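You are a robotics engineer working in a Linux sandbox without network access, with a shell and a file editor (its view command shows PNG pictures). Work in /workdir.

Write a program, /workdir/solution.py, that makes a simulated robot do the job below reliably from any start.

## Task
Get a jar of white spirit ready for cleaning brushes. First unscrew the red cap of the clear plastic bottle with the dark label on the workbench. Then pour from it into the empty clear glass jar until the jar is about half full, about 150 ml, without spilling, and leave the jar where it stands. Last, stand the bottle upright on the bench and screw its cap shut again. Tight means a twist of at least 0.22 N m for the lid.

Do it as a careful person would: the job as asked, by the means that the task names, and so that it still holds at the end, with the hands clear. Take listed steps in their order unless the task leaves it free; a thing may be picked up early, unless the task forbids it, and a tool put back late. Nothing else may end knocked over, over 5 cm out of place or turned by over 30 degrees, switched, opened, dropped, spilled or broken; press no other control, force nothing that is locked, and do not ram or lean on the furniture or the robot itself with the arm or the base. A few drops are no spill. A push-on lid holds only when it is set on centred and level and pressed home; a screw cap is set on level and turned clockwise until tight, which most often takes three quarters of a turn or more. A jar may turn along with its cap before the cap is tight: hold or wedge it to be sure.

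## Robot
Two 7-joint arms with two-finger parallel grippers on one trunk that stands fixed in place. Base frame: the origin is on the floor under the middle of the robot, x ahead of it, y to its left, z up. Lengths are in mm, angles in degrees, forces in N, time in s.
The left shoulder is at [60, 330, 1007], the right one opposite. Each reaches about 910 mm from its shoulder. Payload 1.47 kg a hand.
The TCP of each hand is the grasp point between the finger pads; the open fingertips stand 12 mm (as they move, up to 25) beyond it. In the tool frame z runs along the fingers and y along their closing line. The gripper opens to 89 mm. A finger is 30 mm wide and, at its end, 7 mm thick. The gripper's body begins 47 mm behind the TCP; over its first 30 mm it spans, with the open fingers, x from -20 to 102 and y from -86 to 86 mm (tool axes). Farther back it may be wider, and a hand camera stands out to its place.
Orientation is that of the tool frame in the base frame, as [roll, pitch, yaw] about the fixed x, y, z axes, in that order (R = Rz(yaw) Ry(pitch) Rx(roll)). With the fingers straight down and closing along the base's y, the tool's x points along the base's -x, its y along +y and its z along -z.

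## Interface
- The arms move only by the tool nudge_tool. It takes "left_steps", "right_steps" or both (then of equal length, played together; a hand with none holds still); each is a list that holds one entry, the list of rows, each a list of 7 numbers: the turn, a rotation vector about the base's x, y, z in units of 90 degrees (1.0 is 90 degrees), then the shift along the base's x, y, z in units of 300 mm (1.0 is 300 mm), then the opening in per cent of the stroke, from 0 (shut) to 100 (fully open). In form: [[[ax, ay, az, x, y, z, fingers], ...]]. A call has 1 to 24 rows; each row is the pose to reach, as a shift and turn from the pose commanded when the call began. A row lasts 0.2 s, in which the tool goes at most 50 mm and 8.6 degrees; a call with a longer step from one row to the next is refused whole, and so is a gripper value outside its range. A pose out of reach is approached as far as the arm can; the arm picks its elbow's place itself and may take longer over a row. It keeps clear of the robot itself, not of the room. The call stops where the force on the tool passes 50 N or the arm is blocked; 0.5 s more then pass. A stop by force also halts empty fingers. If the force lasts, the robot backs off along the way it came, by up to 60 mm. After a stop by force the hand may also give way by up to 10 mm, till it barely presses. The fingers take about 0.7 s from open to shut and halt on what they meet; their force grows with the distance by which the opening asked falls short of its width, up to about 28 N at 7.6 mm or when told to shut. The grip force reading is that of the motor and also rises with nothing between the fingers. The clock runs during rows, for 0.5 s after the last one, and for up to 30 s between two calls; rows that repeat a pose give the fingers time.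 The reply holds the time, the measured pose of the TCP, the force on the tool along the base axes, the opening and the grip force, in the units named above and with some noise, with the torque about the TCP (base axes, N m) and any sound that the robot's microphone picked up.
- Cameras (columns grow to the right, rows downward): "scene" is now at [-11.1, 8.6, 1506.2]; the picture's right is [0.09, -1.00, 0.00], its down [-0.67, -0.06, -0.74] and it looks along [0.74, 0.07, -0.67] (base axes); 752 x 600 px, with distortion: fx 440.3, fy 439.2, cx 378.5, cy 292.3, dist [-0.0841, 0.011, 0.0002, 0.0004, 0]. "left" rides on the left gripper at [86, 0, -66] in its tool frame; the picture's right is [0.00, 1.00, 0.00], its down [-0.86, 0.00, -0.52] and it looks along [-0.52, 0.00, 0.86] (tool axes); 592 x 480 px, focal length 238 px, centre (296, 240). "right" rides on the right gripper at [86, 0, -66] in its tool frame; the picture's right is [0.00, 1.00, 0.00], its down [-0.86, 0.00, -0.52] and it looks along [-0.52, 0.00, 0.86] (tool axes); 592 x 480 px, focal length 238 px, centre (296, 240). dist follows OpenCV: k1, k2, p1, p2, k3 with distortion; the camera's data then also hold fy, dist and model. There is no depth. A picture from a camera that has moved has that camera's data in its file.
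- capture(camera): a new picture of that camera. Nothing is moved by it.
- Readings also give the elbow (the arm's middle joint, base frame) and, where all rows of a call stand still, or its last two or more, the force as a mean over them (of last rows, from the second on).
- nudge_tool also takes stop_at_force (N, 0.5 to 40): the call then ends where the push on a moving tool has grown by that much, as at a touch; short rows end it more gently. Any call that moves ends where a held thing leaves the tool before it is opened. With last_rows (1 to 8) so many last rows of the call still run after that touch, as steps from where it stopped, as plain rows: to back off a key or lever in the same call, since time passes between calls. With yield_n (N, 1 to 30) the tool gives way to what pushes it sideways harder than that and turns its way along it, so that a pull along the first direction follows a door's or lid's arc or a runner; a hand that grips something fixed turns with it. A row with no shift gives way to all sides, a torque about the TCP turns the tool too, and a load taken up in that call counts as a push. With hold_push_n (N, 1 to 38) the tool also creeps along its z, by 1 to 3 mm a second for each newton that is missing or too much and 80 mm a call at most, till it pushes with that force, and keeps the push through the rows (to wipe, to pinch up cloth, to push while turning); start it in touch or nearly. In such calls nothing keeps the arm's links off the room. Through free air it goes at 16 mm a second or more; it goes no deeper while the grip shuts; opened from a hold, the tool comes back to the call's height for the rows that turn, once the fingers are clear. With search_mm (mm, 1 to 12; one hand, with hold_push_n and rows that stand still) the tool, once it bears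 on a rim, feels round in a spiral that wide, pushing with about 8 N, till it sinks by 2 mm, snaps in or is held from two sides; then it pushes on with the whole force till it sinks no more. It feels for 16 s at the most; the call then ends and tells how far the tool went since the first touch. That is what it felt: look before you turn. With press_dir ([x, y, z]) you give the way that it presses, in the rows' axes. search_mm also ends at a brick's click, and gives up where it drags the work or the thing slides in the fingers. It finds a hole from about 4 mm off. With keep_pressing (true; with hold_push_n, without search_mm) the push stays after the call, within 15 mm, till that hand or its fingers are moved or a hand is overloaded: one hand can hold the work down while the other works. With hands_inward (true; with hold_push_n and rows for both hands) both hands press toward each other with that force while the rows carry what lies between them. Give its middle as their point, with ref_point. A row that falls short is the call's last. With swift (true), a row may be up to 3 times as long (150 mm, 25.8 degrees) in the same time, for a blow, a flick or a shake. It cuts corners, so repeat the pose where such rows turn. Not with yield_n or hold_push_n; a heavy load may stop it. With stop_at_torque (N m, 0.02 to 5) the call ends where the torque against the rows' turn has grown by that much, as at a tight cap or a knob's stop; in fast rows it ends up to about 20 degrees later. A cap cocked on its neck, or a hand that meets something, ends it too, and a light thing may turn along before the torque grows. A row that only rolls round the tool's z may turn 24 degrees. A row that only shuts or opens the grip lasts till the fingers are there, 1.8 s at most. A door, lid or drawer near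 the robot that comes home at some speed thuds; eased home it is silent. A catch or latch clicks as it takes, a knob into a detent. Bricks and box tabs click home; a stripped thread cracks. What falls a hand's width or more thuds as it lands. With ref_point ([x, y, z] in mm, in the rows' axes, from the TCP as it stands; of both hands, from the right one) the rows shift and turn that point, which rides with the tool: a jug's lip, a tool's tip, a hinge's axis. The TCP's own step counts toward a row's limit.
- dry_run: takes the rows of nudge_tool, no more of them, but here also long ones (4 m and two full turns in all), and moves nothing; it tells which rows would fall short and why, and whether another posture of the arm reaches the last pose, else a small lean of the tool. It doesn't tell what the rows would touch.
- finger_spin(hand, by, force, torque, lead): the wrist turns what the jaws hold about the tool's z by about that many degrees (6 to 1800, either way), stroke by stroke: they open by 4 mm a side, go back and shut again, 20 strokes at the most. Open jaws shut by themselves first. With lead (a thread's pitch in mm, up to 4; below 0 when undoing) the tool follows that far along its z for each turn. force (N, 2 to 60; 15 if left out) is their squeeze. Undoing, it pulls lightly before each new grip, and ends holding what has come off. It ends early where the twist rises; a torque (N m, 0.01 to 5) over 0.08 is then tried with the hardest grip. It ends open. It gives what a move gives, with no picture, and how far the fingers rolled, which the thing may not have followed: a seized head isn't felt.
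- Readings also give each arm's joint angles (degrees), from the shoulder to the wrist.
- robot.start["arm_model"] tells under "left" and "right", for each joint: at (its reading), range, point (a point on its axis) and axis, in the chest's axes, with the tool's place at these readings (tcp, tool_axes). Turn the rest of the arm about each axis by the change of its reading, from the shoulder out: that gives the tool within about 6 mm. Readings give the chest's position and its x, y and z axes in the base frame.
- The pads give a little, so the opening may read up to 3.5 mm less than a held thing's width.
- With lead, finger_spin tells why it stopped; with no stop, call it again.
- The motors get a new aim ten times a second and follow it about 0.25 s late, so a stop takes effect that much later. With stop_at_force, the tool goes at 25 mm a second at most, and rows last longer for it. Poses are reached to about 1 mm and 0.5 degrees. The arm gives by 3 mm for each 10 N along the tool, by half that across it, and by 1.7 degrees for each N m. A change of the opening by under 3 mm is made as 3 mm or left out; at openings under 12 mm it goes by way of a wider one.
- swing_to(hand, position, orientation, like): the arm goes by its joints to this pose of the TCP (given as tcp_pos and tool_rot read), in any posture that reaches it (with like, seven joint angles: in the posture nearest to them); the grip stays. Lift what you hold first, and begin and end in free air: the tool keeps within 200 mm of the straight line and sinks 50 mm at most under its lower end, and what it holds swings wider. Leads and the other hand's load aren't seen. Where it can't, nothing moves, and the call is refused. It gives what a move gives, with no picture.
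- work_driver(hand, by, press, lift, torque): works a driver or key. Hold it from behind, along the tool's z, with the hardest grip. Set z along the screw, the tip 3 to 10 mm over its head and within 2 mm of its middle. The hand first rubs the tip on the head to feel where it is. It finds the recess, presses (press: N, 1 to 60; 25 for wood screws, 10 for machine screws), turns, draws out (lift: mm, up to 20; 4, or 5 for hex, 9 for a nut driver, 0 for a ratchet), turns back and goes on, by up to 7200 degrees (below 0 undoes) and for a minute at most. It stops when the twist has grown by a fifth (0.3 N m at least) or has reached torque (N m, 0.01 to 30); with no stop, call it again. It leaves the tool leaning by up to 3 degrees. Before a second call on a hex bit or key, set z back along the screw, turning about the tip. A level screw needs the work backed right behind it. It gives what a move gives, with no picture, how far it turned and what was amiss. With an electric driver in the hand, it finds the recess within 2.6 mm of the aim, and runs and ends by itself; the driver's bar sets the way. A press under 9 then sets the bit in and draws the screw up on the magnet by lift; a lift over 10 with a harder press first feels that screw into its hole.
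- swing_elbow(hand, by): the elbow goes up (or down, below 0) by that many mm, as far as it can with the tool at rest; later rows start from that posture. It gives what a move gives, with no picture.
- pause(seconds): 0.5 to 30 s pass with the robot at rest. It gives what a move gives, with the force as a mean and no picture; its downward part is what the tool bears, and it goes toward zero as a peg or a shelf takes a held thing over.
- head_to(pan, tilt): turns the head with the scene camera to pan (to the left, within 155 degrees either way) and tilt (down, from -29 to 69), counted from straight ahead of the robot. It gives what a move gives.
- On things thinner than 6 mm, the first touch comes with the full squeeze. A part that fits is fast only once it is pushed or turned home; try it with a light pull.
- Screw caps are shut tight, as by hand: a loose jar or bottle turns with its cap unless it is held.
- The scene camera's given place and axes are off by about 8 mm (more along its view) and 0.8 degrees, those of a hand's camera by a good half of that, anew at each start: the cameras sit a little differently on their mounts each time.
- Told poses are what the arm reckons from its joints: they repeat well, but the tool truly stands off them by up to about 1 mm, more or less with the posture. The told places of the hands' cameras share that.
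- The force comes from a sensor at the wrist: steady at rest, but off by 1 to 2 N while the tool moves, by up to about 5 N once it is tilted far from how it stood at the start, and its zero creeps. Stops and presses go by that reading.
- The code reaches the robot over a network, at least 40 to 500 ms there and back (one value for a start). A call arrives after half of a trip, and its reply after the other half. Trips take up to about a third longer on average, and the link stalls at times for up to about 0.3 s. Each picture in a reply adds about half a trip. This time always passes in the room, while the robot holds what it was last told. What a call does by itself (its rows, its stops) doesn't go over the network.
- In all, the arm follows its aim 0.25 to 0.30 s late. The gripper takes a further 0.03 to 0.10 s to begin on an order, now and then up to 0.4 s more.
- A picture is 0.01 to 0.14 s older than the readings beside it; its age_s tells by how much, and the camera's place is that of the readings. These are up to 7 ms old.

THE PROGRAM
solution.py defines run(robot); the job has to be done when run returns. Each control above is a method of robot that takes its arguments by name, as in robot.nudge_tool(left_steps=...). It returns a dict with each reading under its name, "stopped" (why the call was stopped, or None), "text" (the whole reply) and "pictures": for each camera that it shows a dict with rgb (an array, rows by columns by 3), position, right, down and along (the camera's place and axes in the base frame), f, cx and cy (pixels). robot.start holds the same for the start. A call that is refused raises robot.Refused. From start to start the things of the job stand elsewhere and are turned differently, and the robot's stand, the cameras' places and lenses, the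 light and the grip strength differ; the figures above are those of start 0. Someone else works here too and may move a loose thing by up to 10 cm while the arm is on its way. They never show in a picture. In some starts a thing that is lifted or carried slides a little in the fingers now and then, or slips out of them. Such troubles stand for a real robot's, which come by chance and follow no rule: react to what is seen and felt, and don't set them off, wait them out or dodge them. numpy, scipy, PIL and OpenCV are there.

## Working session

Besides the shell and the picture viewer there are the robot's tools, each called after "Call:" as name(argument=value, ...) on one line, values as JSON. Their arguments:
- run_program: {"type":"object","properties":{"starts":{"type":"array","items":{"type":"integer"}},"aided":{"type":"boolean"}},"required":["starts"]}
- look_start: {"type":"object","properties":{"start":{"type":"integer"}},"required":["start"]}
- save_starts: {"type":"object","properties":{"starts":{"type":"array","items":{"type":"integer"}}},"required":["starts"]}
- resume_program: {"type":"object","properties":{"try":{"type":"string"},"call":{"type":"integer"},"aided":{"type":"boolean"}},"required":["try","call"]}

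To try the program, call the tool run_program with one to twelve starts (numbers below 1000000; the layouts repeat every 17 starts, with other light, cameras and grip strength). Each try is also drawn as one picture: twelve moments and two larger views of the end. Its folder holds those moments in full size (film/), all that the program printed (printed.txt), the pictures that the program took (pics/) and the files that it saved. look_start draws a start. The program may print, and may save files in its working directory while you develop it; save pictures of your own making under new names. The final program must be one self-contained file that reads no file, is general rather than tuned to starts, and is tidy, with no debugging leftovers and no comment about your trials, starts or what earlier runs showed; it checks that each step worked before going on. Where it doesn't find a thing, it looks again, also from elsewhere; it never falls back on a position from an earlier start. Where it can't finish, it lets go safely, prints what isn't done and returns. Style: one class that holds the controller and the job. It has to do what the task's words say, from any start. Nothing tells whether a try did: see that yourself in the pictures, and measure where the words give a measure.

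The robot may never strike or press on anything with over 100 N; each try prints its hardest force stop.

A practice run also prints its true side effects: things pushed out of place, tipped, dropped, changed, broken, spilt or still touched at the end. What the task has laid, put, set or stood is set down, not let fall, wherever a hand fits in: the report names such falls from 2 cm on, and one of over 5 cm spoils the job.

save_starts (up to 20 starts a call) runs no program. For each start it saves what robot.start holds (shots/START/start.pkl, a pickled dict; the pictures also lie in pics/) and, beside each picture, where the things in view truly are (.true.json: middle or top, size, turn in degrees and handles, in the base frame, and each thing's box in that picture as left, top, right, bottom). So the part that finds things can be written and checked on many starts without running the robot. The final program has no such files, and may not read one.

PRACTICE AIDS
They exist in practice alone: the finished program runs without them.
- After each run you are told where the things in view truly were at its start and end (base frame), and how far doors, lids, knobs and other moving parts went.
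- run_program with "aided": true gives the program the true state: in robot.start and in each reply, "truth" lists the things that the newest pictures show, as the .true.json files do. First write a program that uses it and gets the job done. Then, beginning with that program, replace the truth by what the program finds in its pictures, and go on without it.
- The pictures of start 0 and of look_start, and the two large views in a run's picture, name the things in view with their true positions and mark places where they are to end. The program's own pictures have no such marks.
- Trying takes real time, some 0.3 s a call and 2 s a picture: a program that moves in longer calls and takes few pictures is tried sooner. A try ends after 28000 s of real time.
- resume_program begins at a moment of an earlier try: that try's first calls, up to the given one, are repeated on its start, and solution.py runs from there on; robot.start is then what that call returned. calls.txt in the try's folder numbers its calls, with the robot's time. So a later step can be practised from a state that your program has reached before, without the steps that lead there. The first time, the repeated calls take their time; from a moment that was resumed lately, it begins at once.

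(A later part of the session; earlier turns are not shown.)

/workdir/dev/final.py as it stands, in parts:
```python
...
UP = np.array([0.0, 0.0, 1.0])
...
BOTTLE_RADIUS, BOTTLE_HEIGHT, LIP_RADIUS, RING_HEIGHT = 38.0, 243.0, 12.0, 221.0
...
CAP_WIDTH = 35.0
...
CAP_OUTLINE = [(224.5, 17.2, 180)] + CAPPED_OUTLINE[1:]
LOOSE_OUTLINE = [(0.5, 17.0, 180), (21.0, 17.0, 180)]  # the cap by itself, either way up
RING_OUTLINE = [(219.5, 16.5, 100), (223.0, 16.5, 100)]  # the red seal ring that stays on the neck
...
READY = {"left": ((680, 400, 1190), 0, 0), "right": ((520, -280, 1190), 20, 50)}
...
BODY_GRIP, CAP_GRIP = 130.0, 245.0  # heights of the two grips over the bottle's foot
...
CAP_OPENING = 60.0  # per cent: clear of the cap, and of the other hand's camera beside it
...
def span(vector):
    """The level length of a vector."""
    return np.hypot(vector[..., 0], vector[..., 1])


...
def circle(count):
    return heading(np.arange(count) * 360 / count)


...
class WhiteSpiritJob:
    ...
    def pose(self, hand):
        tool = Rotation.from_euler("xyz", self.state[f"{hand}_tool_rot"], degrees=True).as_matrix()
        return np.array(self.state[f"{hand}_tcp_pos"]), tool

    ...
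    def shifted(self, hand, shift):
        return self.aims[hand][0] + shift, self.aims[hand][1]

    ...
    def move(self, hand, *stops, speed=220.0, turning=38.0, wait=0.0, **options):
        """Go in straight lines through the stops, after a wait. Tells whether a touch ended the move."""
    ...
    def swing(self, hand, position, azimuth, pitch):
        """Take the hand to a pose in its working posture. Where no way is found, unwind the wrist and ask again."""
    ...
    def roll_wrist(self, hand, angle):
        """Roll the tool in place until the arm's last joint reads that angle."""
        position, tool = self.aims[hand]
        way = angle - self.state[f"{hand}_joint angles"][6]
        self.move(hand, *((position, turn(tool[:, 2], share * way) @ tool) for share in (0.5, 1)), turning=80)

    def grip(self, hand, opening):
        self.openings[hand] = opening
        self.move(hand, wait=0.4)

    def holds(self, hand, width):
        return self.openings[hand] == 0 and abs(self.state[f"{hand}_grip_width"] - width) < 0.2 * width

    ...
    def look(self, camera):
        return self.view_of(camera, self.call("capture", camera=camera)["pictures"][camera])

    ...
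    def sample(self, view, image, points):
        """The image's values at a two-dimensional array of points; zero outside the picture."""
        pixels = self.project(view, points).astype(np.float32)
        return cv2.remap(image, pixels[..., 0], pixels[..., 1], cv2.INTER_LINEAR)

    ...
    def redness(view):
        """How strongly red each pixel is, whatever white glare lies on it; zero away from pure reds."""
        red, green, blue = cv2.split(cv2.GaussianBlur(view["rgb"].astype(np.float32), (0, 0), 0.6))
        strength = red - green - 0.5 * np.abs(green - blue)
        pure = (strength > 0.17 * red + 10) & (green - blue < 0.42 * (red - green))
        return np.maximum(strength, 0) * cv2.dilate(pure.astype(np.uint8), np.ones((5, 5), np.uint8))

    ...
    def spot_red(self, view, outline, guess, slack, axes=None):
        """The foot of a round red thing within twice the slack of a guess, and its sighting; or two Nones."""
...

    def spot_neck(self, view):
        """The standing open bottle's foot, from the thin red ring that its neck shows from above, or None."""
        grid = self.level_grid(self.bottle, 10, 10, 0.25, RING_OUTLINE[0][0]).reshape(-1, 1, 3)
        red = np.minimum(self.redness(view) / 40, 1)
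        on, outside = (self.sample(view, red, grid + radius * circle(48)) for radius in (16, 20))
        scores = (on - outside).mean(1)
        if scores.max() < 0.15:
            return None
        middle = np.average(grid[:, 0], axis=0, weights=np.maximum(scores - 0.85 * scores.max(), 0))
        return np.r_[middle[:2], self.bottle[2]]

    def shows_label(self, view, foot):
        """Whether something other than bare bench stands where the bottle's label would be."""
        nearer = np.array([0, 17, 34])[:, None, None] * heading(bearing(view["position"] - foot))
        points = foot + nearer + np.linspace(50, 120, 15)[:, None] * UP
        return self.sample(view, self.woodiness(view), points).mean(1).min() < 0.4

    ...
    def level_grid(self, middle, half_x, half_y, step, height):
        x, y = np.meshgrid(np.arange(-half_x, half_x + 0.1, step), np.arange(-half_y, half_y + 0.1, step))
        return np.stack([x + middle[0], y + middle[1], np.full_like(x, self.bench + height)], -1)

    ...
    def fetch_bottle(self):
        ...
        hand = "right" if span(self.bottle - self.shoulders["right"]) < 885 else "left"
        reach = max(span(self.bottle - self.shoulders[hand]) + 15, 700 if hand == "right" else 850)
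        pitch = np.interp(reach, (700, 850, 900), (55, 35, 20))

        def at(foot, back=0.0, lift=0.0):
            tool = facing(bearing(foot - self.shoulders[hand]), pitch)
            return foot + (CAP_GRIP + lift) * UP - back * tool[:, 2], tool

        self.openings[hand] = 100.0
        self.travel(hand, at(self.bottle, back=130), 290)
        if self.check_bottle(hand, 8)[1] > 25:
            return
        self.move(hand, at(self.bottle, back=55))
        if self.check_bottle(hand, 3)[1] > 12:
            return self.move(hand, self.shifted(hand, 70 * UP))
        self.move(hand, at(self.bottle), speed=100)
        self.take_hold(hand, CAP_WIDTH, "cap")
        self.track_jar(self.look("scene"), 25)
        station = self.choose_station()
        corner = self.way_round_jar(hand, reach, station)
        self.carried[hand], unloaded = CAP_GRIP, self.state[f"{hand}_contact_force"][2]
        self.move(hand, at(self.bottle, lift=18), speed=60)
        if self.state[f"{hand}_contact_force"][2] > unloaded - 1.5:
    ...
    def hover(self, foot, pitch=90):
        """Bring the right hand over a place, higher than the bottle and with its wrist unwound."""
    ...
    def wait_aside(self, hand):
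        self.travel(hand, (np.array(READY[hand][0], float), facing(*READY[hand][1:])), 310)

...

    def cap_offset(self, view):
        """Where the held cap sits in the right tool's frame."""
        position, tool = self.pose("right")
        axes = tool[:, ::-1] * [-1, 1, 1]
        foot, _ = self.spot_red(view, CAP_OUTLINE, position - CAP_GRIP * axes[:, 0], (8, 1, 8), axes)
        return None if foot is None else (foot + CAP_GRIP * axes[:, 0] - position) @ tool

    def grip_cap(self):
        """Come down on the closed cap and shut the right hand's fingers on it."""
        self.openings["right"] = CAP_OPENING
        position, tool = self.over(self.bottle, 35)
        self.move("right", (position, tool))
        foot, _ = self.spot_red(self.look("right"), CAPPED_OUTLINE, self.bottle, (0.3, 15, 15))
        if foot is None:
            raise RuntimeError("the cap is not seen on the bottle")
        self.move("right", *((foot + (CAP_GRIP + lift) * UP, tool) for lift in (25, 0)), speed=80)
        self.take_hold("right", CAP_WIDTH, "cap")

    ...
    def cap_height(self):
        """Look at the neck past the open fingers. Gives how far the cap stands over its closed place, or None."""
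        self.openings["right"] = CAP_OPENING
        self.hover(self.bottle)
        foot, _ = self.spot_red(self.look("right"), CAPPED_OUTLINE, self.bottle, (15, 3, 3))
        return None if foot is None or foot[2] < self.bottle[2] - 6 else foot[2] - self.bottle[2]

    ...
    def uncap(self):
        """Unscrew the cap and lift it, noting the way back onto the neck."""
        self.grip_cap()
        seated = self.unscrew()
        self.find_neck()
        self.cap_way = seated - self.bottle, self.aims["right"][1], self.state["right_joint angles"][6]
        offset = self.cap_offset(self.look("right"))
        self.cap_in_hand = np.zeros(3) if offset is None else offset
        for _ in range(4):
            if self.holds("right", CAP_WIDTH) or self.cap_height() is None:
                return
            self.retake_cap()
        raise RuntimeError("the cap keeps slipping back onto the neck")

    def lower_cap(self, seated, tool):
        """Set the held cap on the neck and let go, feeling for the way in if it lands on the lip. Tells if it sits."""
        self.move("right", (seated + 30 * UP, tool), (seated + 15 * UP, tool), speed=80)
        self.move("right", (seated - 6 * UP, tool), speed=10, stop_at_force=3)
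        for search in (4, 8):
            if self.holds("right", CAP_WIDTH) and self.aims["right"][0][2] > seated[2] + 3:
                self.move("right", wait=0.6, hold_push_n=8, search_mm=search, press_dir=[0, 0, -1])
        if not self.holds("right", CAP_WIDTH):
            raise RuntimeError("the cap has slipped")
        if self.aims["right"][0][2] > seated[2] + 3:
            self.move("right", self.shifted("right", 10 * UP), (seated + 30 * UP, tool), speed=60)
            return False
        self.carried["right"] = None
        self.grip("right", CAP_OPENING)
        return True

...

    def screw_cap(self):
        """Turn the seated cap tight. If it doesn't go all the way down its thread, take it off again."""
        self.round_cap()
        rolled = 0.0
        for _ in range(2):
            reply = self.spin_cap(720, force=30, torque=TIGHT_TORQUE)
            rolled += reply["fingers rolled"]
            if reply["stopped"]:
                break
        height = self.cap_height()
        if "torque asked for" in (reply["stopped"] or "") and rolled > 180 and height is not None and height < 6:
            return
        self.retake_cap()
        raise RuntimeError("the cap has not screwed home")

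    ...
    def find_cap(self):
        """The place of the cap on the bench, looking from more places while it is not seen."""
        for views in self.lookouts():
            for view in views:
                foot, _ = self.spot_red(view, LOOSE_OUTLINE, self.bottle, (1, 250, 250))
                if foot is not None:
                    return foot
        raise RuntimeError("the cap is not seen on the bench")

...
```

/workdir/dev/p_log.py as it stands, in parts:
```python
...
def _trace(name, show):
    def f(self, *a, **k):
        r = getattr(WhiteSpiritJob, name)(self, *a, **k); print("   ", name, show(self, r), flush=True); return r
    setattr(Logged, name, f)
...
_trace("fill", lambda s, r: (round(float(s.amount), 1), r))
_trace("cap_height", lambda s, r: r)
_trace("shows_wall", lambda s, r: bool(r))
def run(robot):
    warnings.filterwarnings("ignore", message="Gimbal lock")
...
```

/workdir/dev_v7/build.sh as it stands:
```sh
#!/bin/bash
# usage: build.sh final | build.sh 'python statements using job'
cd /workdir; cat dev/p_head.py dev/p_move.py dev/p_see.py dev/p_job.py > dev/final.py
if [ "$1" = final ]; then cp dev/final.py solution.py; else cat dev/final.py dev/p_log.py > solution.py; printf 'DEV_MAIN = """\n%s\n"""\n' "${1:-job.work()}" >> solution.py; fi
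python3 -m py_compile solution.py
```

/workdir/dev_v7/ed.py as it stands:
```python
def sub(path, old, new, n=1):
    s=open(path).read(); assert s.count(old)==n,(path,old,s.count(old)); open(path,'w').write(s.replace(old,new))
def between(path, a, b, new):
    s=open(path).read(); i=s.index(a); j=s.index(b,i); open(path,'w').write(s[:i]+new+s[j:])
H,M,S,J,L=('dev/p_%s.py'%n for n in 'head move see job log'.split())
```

```bash
cd /workdir; cat > /tmp/e.py <<'E'
import sys; sys.path.insert(0,'dev')
from ed import *
between(S,'    def spot_neck(','    def shows_label(','''    def spot_neck(self, view):
        """The standing open bottle's foot, from the thin red ring that its neck shows from above, or None."""
        grid = self.level_grid(self.bottle, 8, 8, 0.25, RING_OUTLINE[0][0]).reshape(-1, 1, 3)
        red = np.minimum(self.redness(view) / 40, 1)
        inside, on, outside = (self.sample(view, red, grid + radius * circle(48)) for radius in (11, 16, 21))
        scores = np.maximum(on - np.maximum(inside, outside), 0).mean(1)
        if scores.max() < 0.17:
            return None
        middle = np.average(grid[:, 0], axis=0, weights=np.maximum(scores - 0.85 * scores.max(), 0))
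        return np.r_[middle[:2], self.bottle[2]]

''')
sub(M,'< 0.2 * width','< 0.15 * width')
between(J,'    def cap_offset(','    def grip_cap(','''    def cap_offset(self, view, otherwise):
        """Where the held cap is seen to sit in the right tool's frame, or else the given place."""
        position, tool = self.pose("right")
        axes = tool[:, ::-1] * [-1, 1, 1]
        foot, _ = self.spot_red(view, CAP_OUTLINE, position - CAP_GRIP * axes[:, 0], (12, 1, 8), axes)
        return otherwise if foot is None else (foot + CAP_GRIP * axes[:, 0] - position) @ tool

    def sight_neck(self):
        """With the cap held over the neck, see both in one picture. Gives the cap's place in the right tool's frame."""
        view = self.look("right")
        neck = self.spot_neck(view)
        if neck is not None:
            self.bottle = neck
        return self.cap_offset(view, self.cap_in_hand)

''')
sub(J,'''        """Look at the neck past the open fingers. Gives how far the cap stands over its closed place, or None."""
        self.openings["right"] = CAP_OPENING
''','''        """Look at the neck past the open fingers. Gives how far the cap stands over its closed place, or None."""
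        self.grip("right", CAP_OPENING)
''')
sub(J,'''        self.cap_way = seated - self.bottle, self.aims["right"][1], self.state["right_joint angles"][6]
        offset = self.cap_offset(self.look("right"))
        self.cap_in_hand = np.zeros(3) if offset is None else offset
''','''        self.cap_in_hand = self.sight_neck()
        self.cap_way = seated - self.bottle, self.aims["right"][1], self.state["right_joint angles"][6]
''')
between(J,'    def lower_cap(','    def screw_cap(','''    def cap_is_down(self, seated, in_hand):
        """Whether the held cap has sunk onto the neck, and has not merely been pushed up into the fingers."""
        if not self.holds("right", CAP_WIDTH):
            raise RuntimeError("the cap has slipped")
        position, tool = self.aims["right"]
        pushed = tool @ (self.cap_offset(self.look("right"), in_hand) - in_hand)
        return position[2] + max(pushed[2], 0) < seated[2] + 3

    def lower_cap(self, seated, tool, in_hand=None):
        """Set the held cap on the neck and let go, feeling for the way in if it lands on the lip. Tells if it sits."""
        above = seated * [1, 1, 0] + max(seated[2] + 22, self.bench + BOTTLE_HEIGHT + 30) * UP
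        self.move("right", (above + 10 * UP, tool), (above, tool), speed=80)
        if in_hand is None:
            in_hand = self.cap_offset(self.look("right"), np.zeros(3))
        self.move("right", (seated - 6 * UP, tool), speed=10, stop_at_force=3)
        searches = [4, 8]
        while not self.cap_is_down(seated, in_hand):
            if not searches:
                self.move("right", self.shifted("right", 10 * UP), (above + 10 * UP, tool), speed=60)
                return False
            self.move("right", wait=0.6, hold_push_n=8, search_mm=searches.pop(0), press_dir=[0, 0, -1])
        self.carried["right"] = None
        self.grip("right", CAP_OPENING)
        return True

    def seat_cap(self):
        """Put the cap back on the neck the way it came off."""
        offset, first_tool, wrist = self.cap_way
        self.hover(self.bottle)
        self.roll_wrist("right", np.clip(wrist, -150, 150))
        if not self.holds("right", CAP_WIDTH):
            raise RuntimeError("the cap has slipped")
        tool, in_hand = self.aims["right"][1], self.sight_neck()
        slid = tool @ in_hand - first_tool @ self.cap_in_hand
        if not self.lower_cap(self.bottle + offset - slid, tool, in_hand):
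            raise RuntimeError("the cap does not go onto the neck")

''')
sub(J,'''                foot, _ = self.spot_red(view, LOOSE_OUTLINE, self.bottle, (1, 250, 250))
                if foot is not None:
''','''                foot, _ = self.spot_red(view, LOOSE_OUTLINE, self.bottle, (1, 250, 250))
                if foot is not None and span(self.spots[self.room > 0] - foot).min() < 15:
''')
sub(J,'''        self.openings[hand] = 100.0
        self.wait_aside(hand)

''','''        self.openings[hand] = 100.0
        try:
            self.wait_aside(hand)
        except RuntimeError:
            self.swing(hand, *READY[hand])

''')
sub(L,'''_trace("cap_height", lambda s, r: r)''','''_trace("cap_height", lambda s, r: r)
_trace("spot_neck", lambda s, r: r)
_trace("cap_is_down", lambda s, r: bool(r))''')
E
python3 /tmp/e.py; dev/build.sh; python3 dev/mock.py | grep -c "job is done"; awk 'length>120' dev/final.py; sed -n '/def screw_cap/,/def at_loose_cap/p' dev/p_job.py; cat dev/drop.txt dev/tail.txt dev/flip.txt
```

```text
0
    def screw_cap(self):
        """Turn the seated cap tight. If it doesn't go all the way down its thread, take it off again."""
        self.round_cap()
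        rolled = 0.0
        for _ in range(2):
            reply = self.spin_cap(720, force=30, torque=TIGHT_TORQUE)
            rolled += reply["fingers rolled"]
            if reply["stopped"]:
                break
        height = self.cap_height()
        if "torque asked for" in (reply["stopped"] or "") and rolled > 180 and height is not None and height < 6:
            return
        self.retake_cap()
        raise RuntimeError("the cap has not screwed home")

    def close_bottle(self):
        """Stand the bottle, get the cap onto its neck from wherever it is, and screw it tight."""
        if self.holds("right", CAP_WIDTH):
            self.stand_bottle()
            self.seat_cap()
        elif self.carried["left"] or self.cap_height() is None:
            self.regain_cap()
        self.screw_cap()

    # ------------------------------------------------------------------ a cap that has slipped

    def at_loose_cap(self, foot, back=0.0):
job.grip("right", 60.); job.grip("right", 0.); job.carried["right"] = None
closed = job.attempt("closing the bottle", job.close_bottle, tries=2)
if job.carried["left"]: job.attempt("standing", job.return_bottle)
for hand in HANDS[::-1]: job.attempt("clearing", lambda: job.withdraw(hand))
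print("closed", closed)
job.stand_bottle(); job.seat_cap(); job.cap_height()
azimuth, grip = job.azimuth + 105, job.bottle + 247 * UP
aside = grip + 72 * UP - 130 * heading(azimuth)
first, halfway, last = (facing(azimuth, 20 - roll / 4.5) @ turn(UP, 180 - roll) for roll in (0, 90, 180))
job.move("right", (aside + 40 * UP, halfway), (aside, first))
job.move("right", (grip - 60 * first[:, 2], first), (grip, first), speed=80); job.look("scene")
job.grip_loose_cap()
job.move("right", (grip + 35 * UP, first), speed=50)
job.move("right", (aside, first), (aside, halfway), (aside, last), (grip + 25 * UP, last), speed=100); job.look("scene")
job.move("right", (grip - 6 * UP, last), speed=12, stop_at_force=3); job.carried["right"] = None; job.grip("right", 60.)
job.move("right", job.shifted("right", 60 * UP), (aside + 40 * UP, halfway), speed=100); job.look("scene")
spot = np.array([SPOT_X, SPOT_Y, 780.5]); pitch = 50 if span(spot - job.shoulders["right"]) > 630 else 90
job.move("right", job.over_bottle(70, pitch), job.over_bottle(24, pitch), speed=100); job.grip_loose_cap()
job.move("right", job.over_bottle(70, pitch), speed=100)
job.travel("right", job.at_loose_cap(spot + 15 * UP), 310); job.set_down("right"); job.grip("right", 60.)
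job.move("right", job.shifted("right", 290 * UP - 100 * heading(0))); job.look("scene"); print("PREPARED")Traceback (most recent call last):
  File "/workdir/dev/mock.py", line 62, in <module>
    m=Mock(i); B0=m.B.copy(); j=Job(m); j.corner=None; j.work()
                                                       ~~~~~~^^
  File "<string>", line 1187, in work
  File "<string>", line 1178, in attempt
  File "<string>", line 811, in uncap
  File "<string>", line 754, in sight_neck
TypeError: Job.spot_neck() missing 1 required positional argument: 'r'
```

```bash
cd /workdir && ls && cat dev/mock.py && wc -l dev/p_*.py && cat dev/build.sh
```

```text
__pycache__
dev
dev_v1
dev_v2
dev_v3
dev_v4
dev_v5
dev_v6
dev_v7
pics
runs
shots
solution.py
start0
import sys,pickle; sys.path.insert(0,'dev')
exec(open('dev/final.py').read())
from jarview import truth
warnings.simplefilter('ignore'); np.set_printoptions(precision=0,suppress=True,linewidth=200)
class Mock:
    class Refused(Exception): pass
    def __init__(m,i):
        m.start=pickle.load(open(f'shots/{i}/start.pkl','rb')); T=truth(i); m.B=T['white spirit bottle']*[1,1,0]+780*UP; m.J=T['brush jar']*[1,1,0]+780*UP; m.BR=np.eye(3)
        m.p={h:(np.array(m.start[h+'_tcp_pos']),Rotation.from_euler('xyz',m.start[h+'_tool_rot'],degrees=True).as_matrix()) for h in HANDS}
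        m.w={h:88.8 for h in HANDS}; m.held={}; m.t=0; m.vol=400; m.jar=0; m.cap='on'; m.low=1e9; m.near=1e9; m.calls=0; m.pics=0; m.tilts=[]
    def reply(m,stopped=None,dt=0,**k):
        m.t+=dt+.3; m.calls+=1; r=dict(time=m.t,stopped=stopped,text='',pictures={},**k)
        for h in HANDS:
            f=[0,0,-(0.4+m.vol*.00765) if h in m.held and m.B[2]>780.5 else 0]
            r.update({h+'_tcp_pos':m.p[h][0].tolist(),h+'_tool_rot':Rotation.from_matrix(m.p[h][1]).as_euler('xyz',degrees=True).tolist(),h+'_grip_width':m.w[h],h+'_finger_force':28*(m.w[h] in (34,75)),h+'_contact_force':f,h+'_mean force':f,h+'_joint angles':[0,0,0,0,0,0,20]})
        return r
    def flow(m,dt):
        tilt=np.degrees(np.arccos(np.clip(m.BR[2,2],-1,1)))
        for _ in range(int(round(dt/.1))):
            q=1.3*max(tilt-WhiteSpiritJob.spilling_tilt(m.vol),0)**1.8*.1 if tilt>50 else 0; m.vol-=q; m.jar+=q
    def nudge_tool(m,stop_at_force=None,**k):
        h='left' if 'left_steps' in k else 'right'; rows=np.array(k[h+'_steps'][0]); assert 1<=len(rows)<=24; p0,R0=m.p[h]
        for r in rows:
            p,R=p0+r[3:6]*300,Rotation.from_rotvec(r[:3]*90,degrees=True).as_matrix()@R0
            assert np.linalg.norm(p-m.p[h][0])<=50 and np.linalg.norm(turn_between(m.p[h][1],R))<=(8.6 if R[:,2]@m.p[h][1][:,2]<.99999 else 24)
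            m.p[h]=p,R
            if r[6]==0 and m.w[h] not in (34,75,0):
                up=(p-m.B)[2]; m.w[h]=0 if span(p-m.B)>8 else 34 if up>200 else 75
                if m.w[h] and not m.held: m.held[h]=((m.B-p)@R,R.T@m.BR)
            if r[6]>0:
                m.w[h]=r[6]*.888; m.held.pop(h,None)
                if h=='right' and m.cap=='held': m.cap='loose'
            if h in m.held:
                m.B,m.BR=p+R@m.held[h][0],R@m.held[h][1]; low=m.B[2]-38*np.sqrt(max(0,1-m.BR[2,2]**2))
                if m.BR[2,2]<.99: m.low=min(m.low,low-780)
                elif low<890: m.near=min(m.near,span(m.B-m.J)-75)
                if stop_at_force and m.B[2]<780:
                    m.p[h]=p+UP*(780-m.B[2]),R; m.B[2]=780; return m.reply('stopped in row: force',1)
            if h=='right' and m.cap=='held' and stop_at_force and p[2]<780+245+8: return m.reply('stopped in row: force',1)
            m.flow(.2); m.t+=.2
        m.flow(.8); return m.reply(dt=.5)
    def dry_run(m,**k): return m.reply()
    def pause(m,seconds): m.flow(seconds+.8); return m.reply(dt=seconds+.5)
    def head_to(m,**k): return m.reply(dt=1)
    def swing_to(m,hand,position,orientation,like): m.p[hand]=np.array(position,float),Rotation.from_euler('xyz',orientation,degrees=True).as_matrix(); return m.reply(dt=5)
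    def finger_spin(m,hand,by,**k):
        if by<0: m.cap='held'; m.p[hand]=m.p[hand][0]+9*UP,m.p[hand][1]; return m.reply('it has come off its thread and is still held',40)
        m.cap='tight'; m.w[hand]=50; return m.reply('the twist at the wrist rose to the torque asked for',40,**{'fingers rolled':400})
class Job(WhiteSpiritJob):
    def look(s,c): s.robot.pics+=1; s.robot.flow(.5); s.robot.t+=.5; return s.view_of(c,s.robot.start['pictures'][c])
    def survey(s,views): s.bottle,s.jar,s.bench=s.robot.B.copy(),s.robot.J.copy(),780.; s.map_bench([s.view_of(c,p) for c,p in s.robot.start['pictures'].items()])
    def aim_scene_camera(s,*a): return True
    def shows_wall(s,*a): return True
    def track_jar(s,v,k): s.jar=s.robot.J.copy(); return s.jar
    def spot_red(s,v,o,g,sl,axes=None): return (g if o is CAP_OUTLINE or sl[0]==25 else s.robot.B.copy()),(dict(position=s.pose('left')[0]+s.pose('left')[1]@[86,0,-66]),None)
    def fit_outline(s,*a): return s.robot.B.copy(),0
    def spot_neck(s,v,r): return s.robot.B.copy()
    def seen_amount(s,v,f,e): s.robot.tilts.append(round(s.tilt,1)); return s.robot.jar if s.robot.jar>30 else None
    def way_round_jar(s,*a): s.corner=super().way_round_jar(*a); return s.corner
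if __name__=='__main__':
  for i in range(17):
    m=Mock(i); B0=m.B.copy(); j=Job(m); j.corner=None; j.work()
    print(i,B0[:2],'J',m.J[:2],'W',m.B,'via',j.corner,'az',round(j.azimuth),'jar',round(m.jar),m.cap,'low',round(m.low),'near',round(m.near),'t',round(m.t),m.calls,m.pics)
  print(np.array(m.tilts).tolist())
   98 dev/p_head.py
  691 dev/p_job.py
   53 dev/p_log.py
  123 dev/p_move.py
  289 dev/p_see.py
 1254 total
#!/bin/bash
# usage: build.sh final | build.sh 'python statements using job'
cd /workdir; cat dev/p_head.py dev/p_move.py dev/p_see.py dev/p_job.py > dev/final.py
if [ "$1" = final ]; then cp dev/final.py solution.py; else cat dev/final.py dev/p_log.py > solution.py; printf 'DEV_MAIN = """\n%s\n"""\n' "${1:-job.work()}" >> solution.py; fi
python3 -m py_compile solution.py
```

```bash
cd /workdir && cat dev/p_head.py dev/p_move.py
```

```text
"""Uncap the white spirit, pour about 150 ml of it into the glass jar, and cap it again.

The left hand holds the bottle by its body and pours, while a camera watches the jar fill.
The right hand works the cap and keeps it meanwhile. Lengths are in mm, angles in degrees.
"""
import warnings

import cv2
import numpy as np
from scipy.ndimage import map_coordinates
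from scipy.optimize import least_squares
from scipy.spatial.transform import Rotation

HANDS = ("left", "right")
UP = np.array([0.0, 0.0, 1.0])
ROW_SECONDS, ROWS_PER_CALL = 0.2, 24

# The things' shapes. A row of an outline is a height over the bottle's foot, the radius there, and
# how far round it shows from the side that faces a gripping hand.
BOTTLE_RADIUS, BOTTLE_HEIGHT, LIP_RADIUS, RING_HEIGHT = 38.0, 243.0, 12.0, 221.0
BOTTLE_INSIDE = np.array([(2, 30), (9, 37.5), (145, 37.5), (160, 35.5), (170, 32), (210, 14.5), (243, 11.5)])
CAP_WIDTH = 35.0
CAPPED_OUTLINE = [(219.0, 17.2, 180), (243.0, 17.1, 180), (245.2, 16.0, 180), (246.0, 14.5, 180)]
CAP_OUTLINE = [(224.5, 17.2, 180)] + CAPPED_OUTLINE[1:]
LOOSE_OUTLINE = [(0.5, 17.0, 180), (21.0, 17.0, 180)]  # the cap by itself, either way up
RING_OUTLINE = [(219.5, 16.5, 100), (223.0, 16.5, 100)]  # the red seal ring that stays on the neck
JAR_RADIUS, JAR_HEIGHT, JAR_INNER_RADIUS, JAR_FLOOR = 37.0, 108.0, 34.5, 5.0
RIM_HEIGHT, RIM_RADIUS = 102.0, 31.5  # the dark line that the jar's neck shows in a picture
UPPER_RIM_HEIGHT = 103.0  # the upper one of the two lines into which it splits in a flat view
BOTTLE_NEWTONS, NEWTONS_PER_ML, WEIGHING_ERROR_ML = 0.40, 0.00765, 55.0

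# Straight pieces of an open finger's silhouette in the tool frame, and samples on each.
FINGER_EDGES = [((15.0, 53.2, -18.0), (15.0, 53.2, -6.0), 8), ((15.0, 52.2, 2.0), (15.0, 52.2, 10.0), 6),
                ((15.0, 50.7, 11.9), (15.0, 47.3, 11.9), 4), ((11.0, 44.3, 11.0), (-10.0, 44.3, 11.0), 10),
                ((-13.8, 44.3, 8.0), (-13.8, 44.3, -20.0), 12)]

# Where the hands wait (position, azimuth, pitch), and postures there that are far from all joint limits.
READY = {"left": ((680, 400, 1190), 0, 0), "right": ((520, -280, 1190), 20, 50)}
POSTURES = {"left": (54, 45, -96, 120, -33, -64, 70), "right": (-105, 52, 135, 122, -47, 61, 20)}
# Further places to look from: the right hand's (position, azimuth, pitch) and the head's (pan, tilt).
LOOKOUTS = [(((520, -60, 1230), 35, 50), (10, 42)), (((520, -450, 1230), 5, 45), (-15, 42)),
            (((640, -200, 1200), 25, 55), (0, 52))]

BODY_GRIP, CAP_GRIP = 130.0, 245.0  # heights of the two grips over the bottle's foot
BODY_DEPTH = 5.0  # how far behind the TCP the bottle's axis lies, in the middle of the pads
LOOSE_GRIP = 26.0  # height of the grip on the cap alone, over the cap's lower face
CAP_OPENING = 60.0  # per cent: clear of the cap, and of the other hand's camera beside it
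TARGET_ML, TOLERANCE_ML, ML_PER_DEGREE = 152.0, 15.0, 33.0
TIGHT_TORQUE, THREAD_LEAD = 0.35, 3.0
# The lip's way to the jar: tilt, height over the rim, and distance short of the jar's middle.
LIP_PATH = np.array([(0, 280, 135), (20, 222, 90), (40, 150, 50), (60, 70, 17), (75, 26, 10), (90, 17, 10)])


def heading(azimuth):
    angle = np.radians(azimuth)
    return np.stack([np.cos(angle), np.sin(angle), np.zeros_like(angle)], -1)


def bearing(vector):
    return np.degrees(np.arctan2(vector[..., 1], vector[..., 0]))


def span(vector):
    """The level length of a vector."""
    return np.hypot(vector[..., 0], vector[..., 1])


def turn(axis, angle):
    return Rotation.from_rotvec(angle * axis, degrees=True).as_matrix()


def turn_between(tool, goal):
    return Rotation.from_matrix(goal @ tool.T).as_rotvec(degrees=True)


def facing(azimuth, pitch):
    """Tool axes with the fingers along an azimuth, pitched down, and the camera on top."""
    left = heading(azimuth + 90)
    return turn(left, pitch) @ np.column_stack([UP, -left, heading(azimuth)])


def circle(count):
    return heading(np.arange(count) * 360 / count)


def bottle_axis(neck):
    """The held bottle's axis in the tool frame, from a point on its neck: it swings inward or slides outward."""
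    line = neck - [0, 0, max(neck[2], -BODY_DEPTH)]
    return line / np.linalg.norm(line)


def passing_distance(first, last, point):
    """How near the level lines from first to last come to a point."""
    line = (last - first)[..., :2]
    share = ((point - first)[..., :2] * line).sum(-1) / ((line ** 2).sum(-1) + 1e-9)
    return span(first + np.clip(share, 0, 1)[..., None] * (last - first) - point)


class WhiteSpiritJob:
    """The controller of the two arms and their cameras, and the job that they do."""

    def __init__(self, robot):
        self.robot, self.state = robot, dict(robot.start)
        self.aims = {hand: self.pose(hand) for hand in HANDS}
        self.openings = dict.fromkeys(HANDS, 100.0)
        self.shoulders = {hand: np.add(self.state["chest position"], self.state["arm_model"][hand]["point"][0])
                          for hand in HANDS}
        self.mounts = {}  # corrections of the cameras' places
        self.scene_aimed = False  # whether the head's camera has been aimed by a close look at the jar
        self.bench = self.bottle = self.jar = None  # the bench's height, and the feet of the two things
        self.spots = self.room = None  # points on the bench, and how much bare bench lies round each
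        self.azimuth = self.empty_force = None  # of the left hand's grip on the bottle
        self.fresh_mouth = np.array([BOTTLE_HEIGHT - BODY_GRIP, 0, -BODY_DEPTH])  # the mouth in the left tool's frame
        self.mouth = self.fresh_mouth  # the same after the bottle has slid in the fingers
        self.pour_way = None  # azimuth and slant of the pour
        self.cap_way, self.cap_in_hand = None, np.zeros(3)  # the cap's place to the neck and the hand as it came off
        self.carried = dict.fromkeys(HANDS)  # the height of each hand's grip on what it has lifted
        self.contents = self.amount = 0.0  # millilitres in the bottle at first, and in the jar

    # ------------------------------------------------------------------ moving

    def call(self, name, **arguments):
        reply = getattr(self.robot, name)(**arguments)
        self.state.update(reply)
        return reply

    def pose(self, hand):
        tool = Rotation.from_euler("xyz", self.state[f"{hand}_tool_rot"], degrees=True).as_matrix()
        return np.array(self.state[f"{hand}_tcp_pos"]), tool

    def lean(self, hand):
        """How far the camera's side of the hand is turned away from straight up."""
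        return np.degrees(np.arccos(np.clip(self.aims[hand][1][2, 0], -1, 1)))

    def shifted(self, hand, shift):
        return self.aims[hand][0] + shift, self.aims[hand][1]

    def rows(self, hand, poses):
        position, tool = self.aims[hand]
        rows = [np.r_[turn_between(tool, t) / 90, (p - position) / 300, self.openings[hand]] for p, t in poses]
        return {f"{hand}_steps": [np.array(rows).tolist()]}

    def reaches(self, hand, *stops):
        return "fall short" not in self.call("dry_run", **self.rows(hand, stops))["text"]

    def move(self, hand, *stops, speed=220.0, turning=38.0, wait=0.0, **options):
        """Go in straight lines through the stops, after a wait. Tells whether a touch ended the move."""
        position, tool = self.aims[hand]
        poses = [self.aims[hand]] * round(wait / ROW_SECONDS)
        for goal, goal_tool in stops:
            shift, twist = goal - position, turn_between(tool, goal_tool)
            count = 1 + int(max(np.linalg.norm(shift) / speed, np.linalg.norm(twist) / turning) / ROW_SECONDS)
            shares = np.arange(1, count + 1) / count
            poses += [(position + share * shift, turn(twist, share) @ tool) for share in shares]
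            position, tool = goal, goal_tool
        for first in range(0, len(poses), ROWS_PER_CALL):
            part = poses[first:first + ROWS_PER_CALL]
            stopped = self.call("nudge_tool", **self.rows(hand, part), **options)["stopped"]
            reached = self.pose(hand)
            short = (np.linalg.norm(reached[0] - part[-1][0]) > 8
                     or np.linalg.norm(turn_between(reached[1], part[-1][1])) > 4)
            self.aims[hand] = reached if stopped or short or "hold_push_n" in options else part[-1]
            if "(right hand): the held thing left" in (stopped or "") and self.carried["right"] == LOOSE_GRIP:
                print("The cap has slipped out of the fingers.")
                self.carried["right"] = None
                return self.move(hand, *stops, speed=speed, turning=turning, **options)
            if stopped and options:
                return True
            if stopped or short and not options:
                raise RuntimeError(f"the {hand} hand's move ended early: {stopped or 'out of reach'}")
        return False

    def travel(self, hand, goal, height):
        """Go to a pose by way of a height over the bench that is clear of everything."""
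        position, tool = self.aims[hand]
        rise, fall = (max(self.bench + height - p[2], 0) * UP for p in (position, goal[0]))
        self.move(hand, (position + rise, tool), (goal[0] + fall, goal[1]), goal)

    def swing(self, hand, position, azimuth, pitch):
        """Take the hand to a pose in its working posture. Where no way is found, unwind the wrist and ask again."""
        angles = Rotation.from_matrix(facing(azimuth, pitch)).as_euler("xyz", degrees=True)
        for _ in range(8):
            try:
                self.call("swing_to", hand=hand, position=list(position), orientation=angles.tolist(),
                          like=list(POSTURES[hand]))
                self.aims[hand] = self.pose(hand)
                return
            except self.robot.Refused:
                self.roll_wrist(hand, 0.85 * self.state[f"{hand}_joint angles"][6])
        raise RuntimeError(f"the {hand} arm finds no way to its working posture")

    def roll_wrist(self, hand, angle):
        """Roll the tool in place until the arm's last joint reads that angle."""
        position, tool = self.aims[hand]
        way = angle - self.state[f"{hand}_joint angles"][6]
        self.move(hand, *((position, turn(tool[:, 2], share * way) @ tool) for share in (0.5, 1)), turning=80)

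    def grip(self, hand, opening):
        self.openings[hand] = opening
        self.move(hand, wait=0.4)

    def holds(self, hand, width):
        return self.openings[hand] == 0 and abs(self.state[f"{hand}_grip_width"] - width) < 0.15 * width

    def take_hold(self, hand, width, thing):
        """Shut the fingers and check that they have stopped at the thing's width."""
        self.grip(hand, 0.0)
        if not self.holds(hand, width):
            raise RuntimeError(f"the fingers missed the {thing}")

    def load(self):
        """The downward force on the left hand at rest."""
        return -self.call("pause", seconds=0.5)["left_mean force"][2]

    def set_down(self, hand):
        """Lower what the hand carries until the bench bears it."""
        gap = self.aims[hand][0][2] - self.bench - self.carried[hand]
        if not self.move(hand, self.shifted(hand, -(gap + 25) * UP), speed=14, stop_at_force=5):
            raise RuntimeError("the bench was not felt under the hand's load")
        self.carried[hand] = None
```

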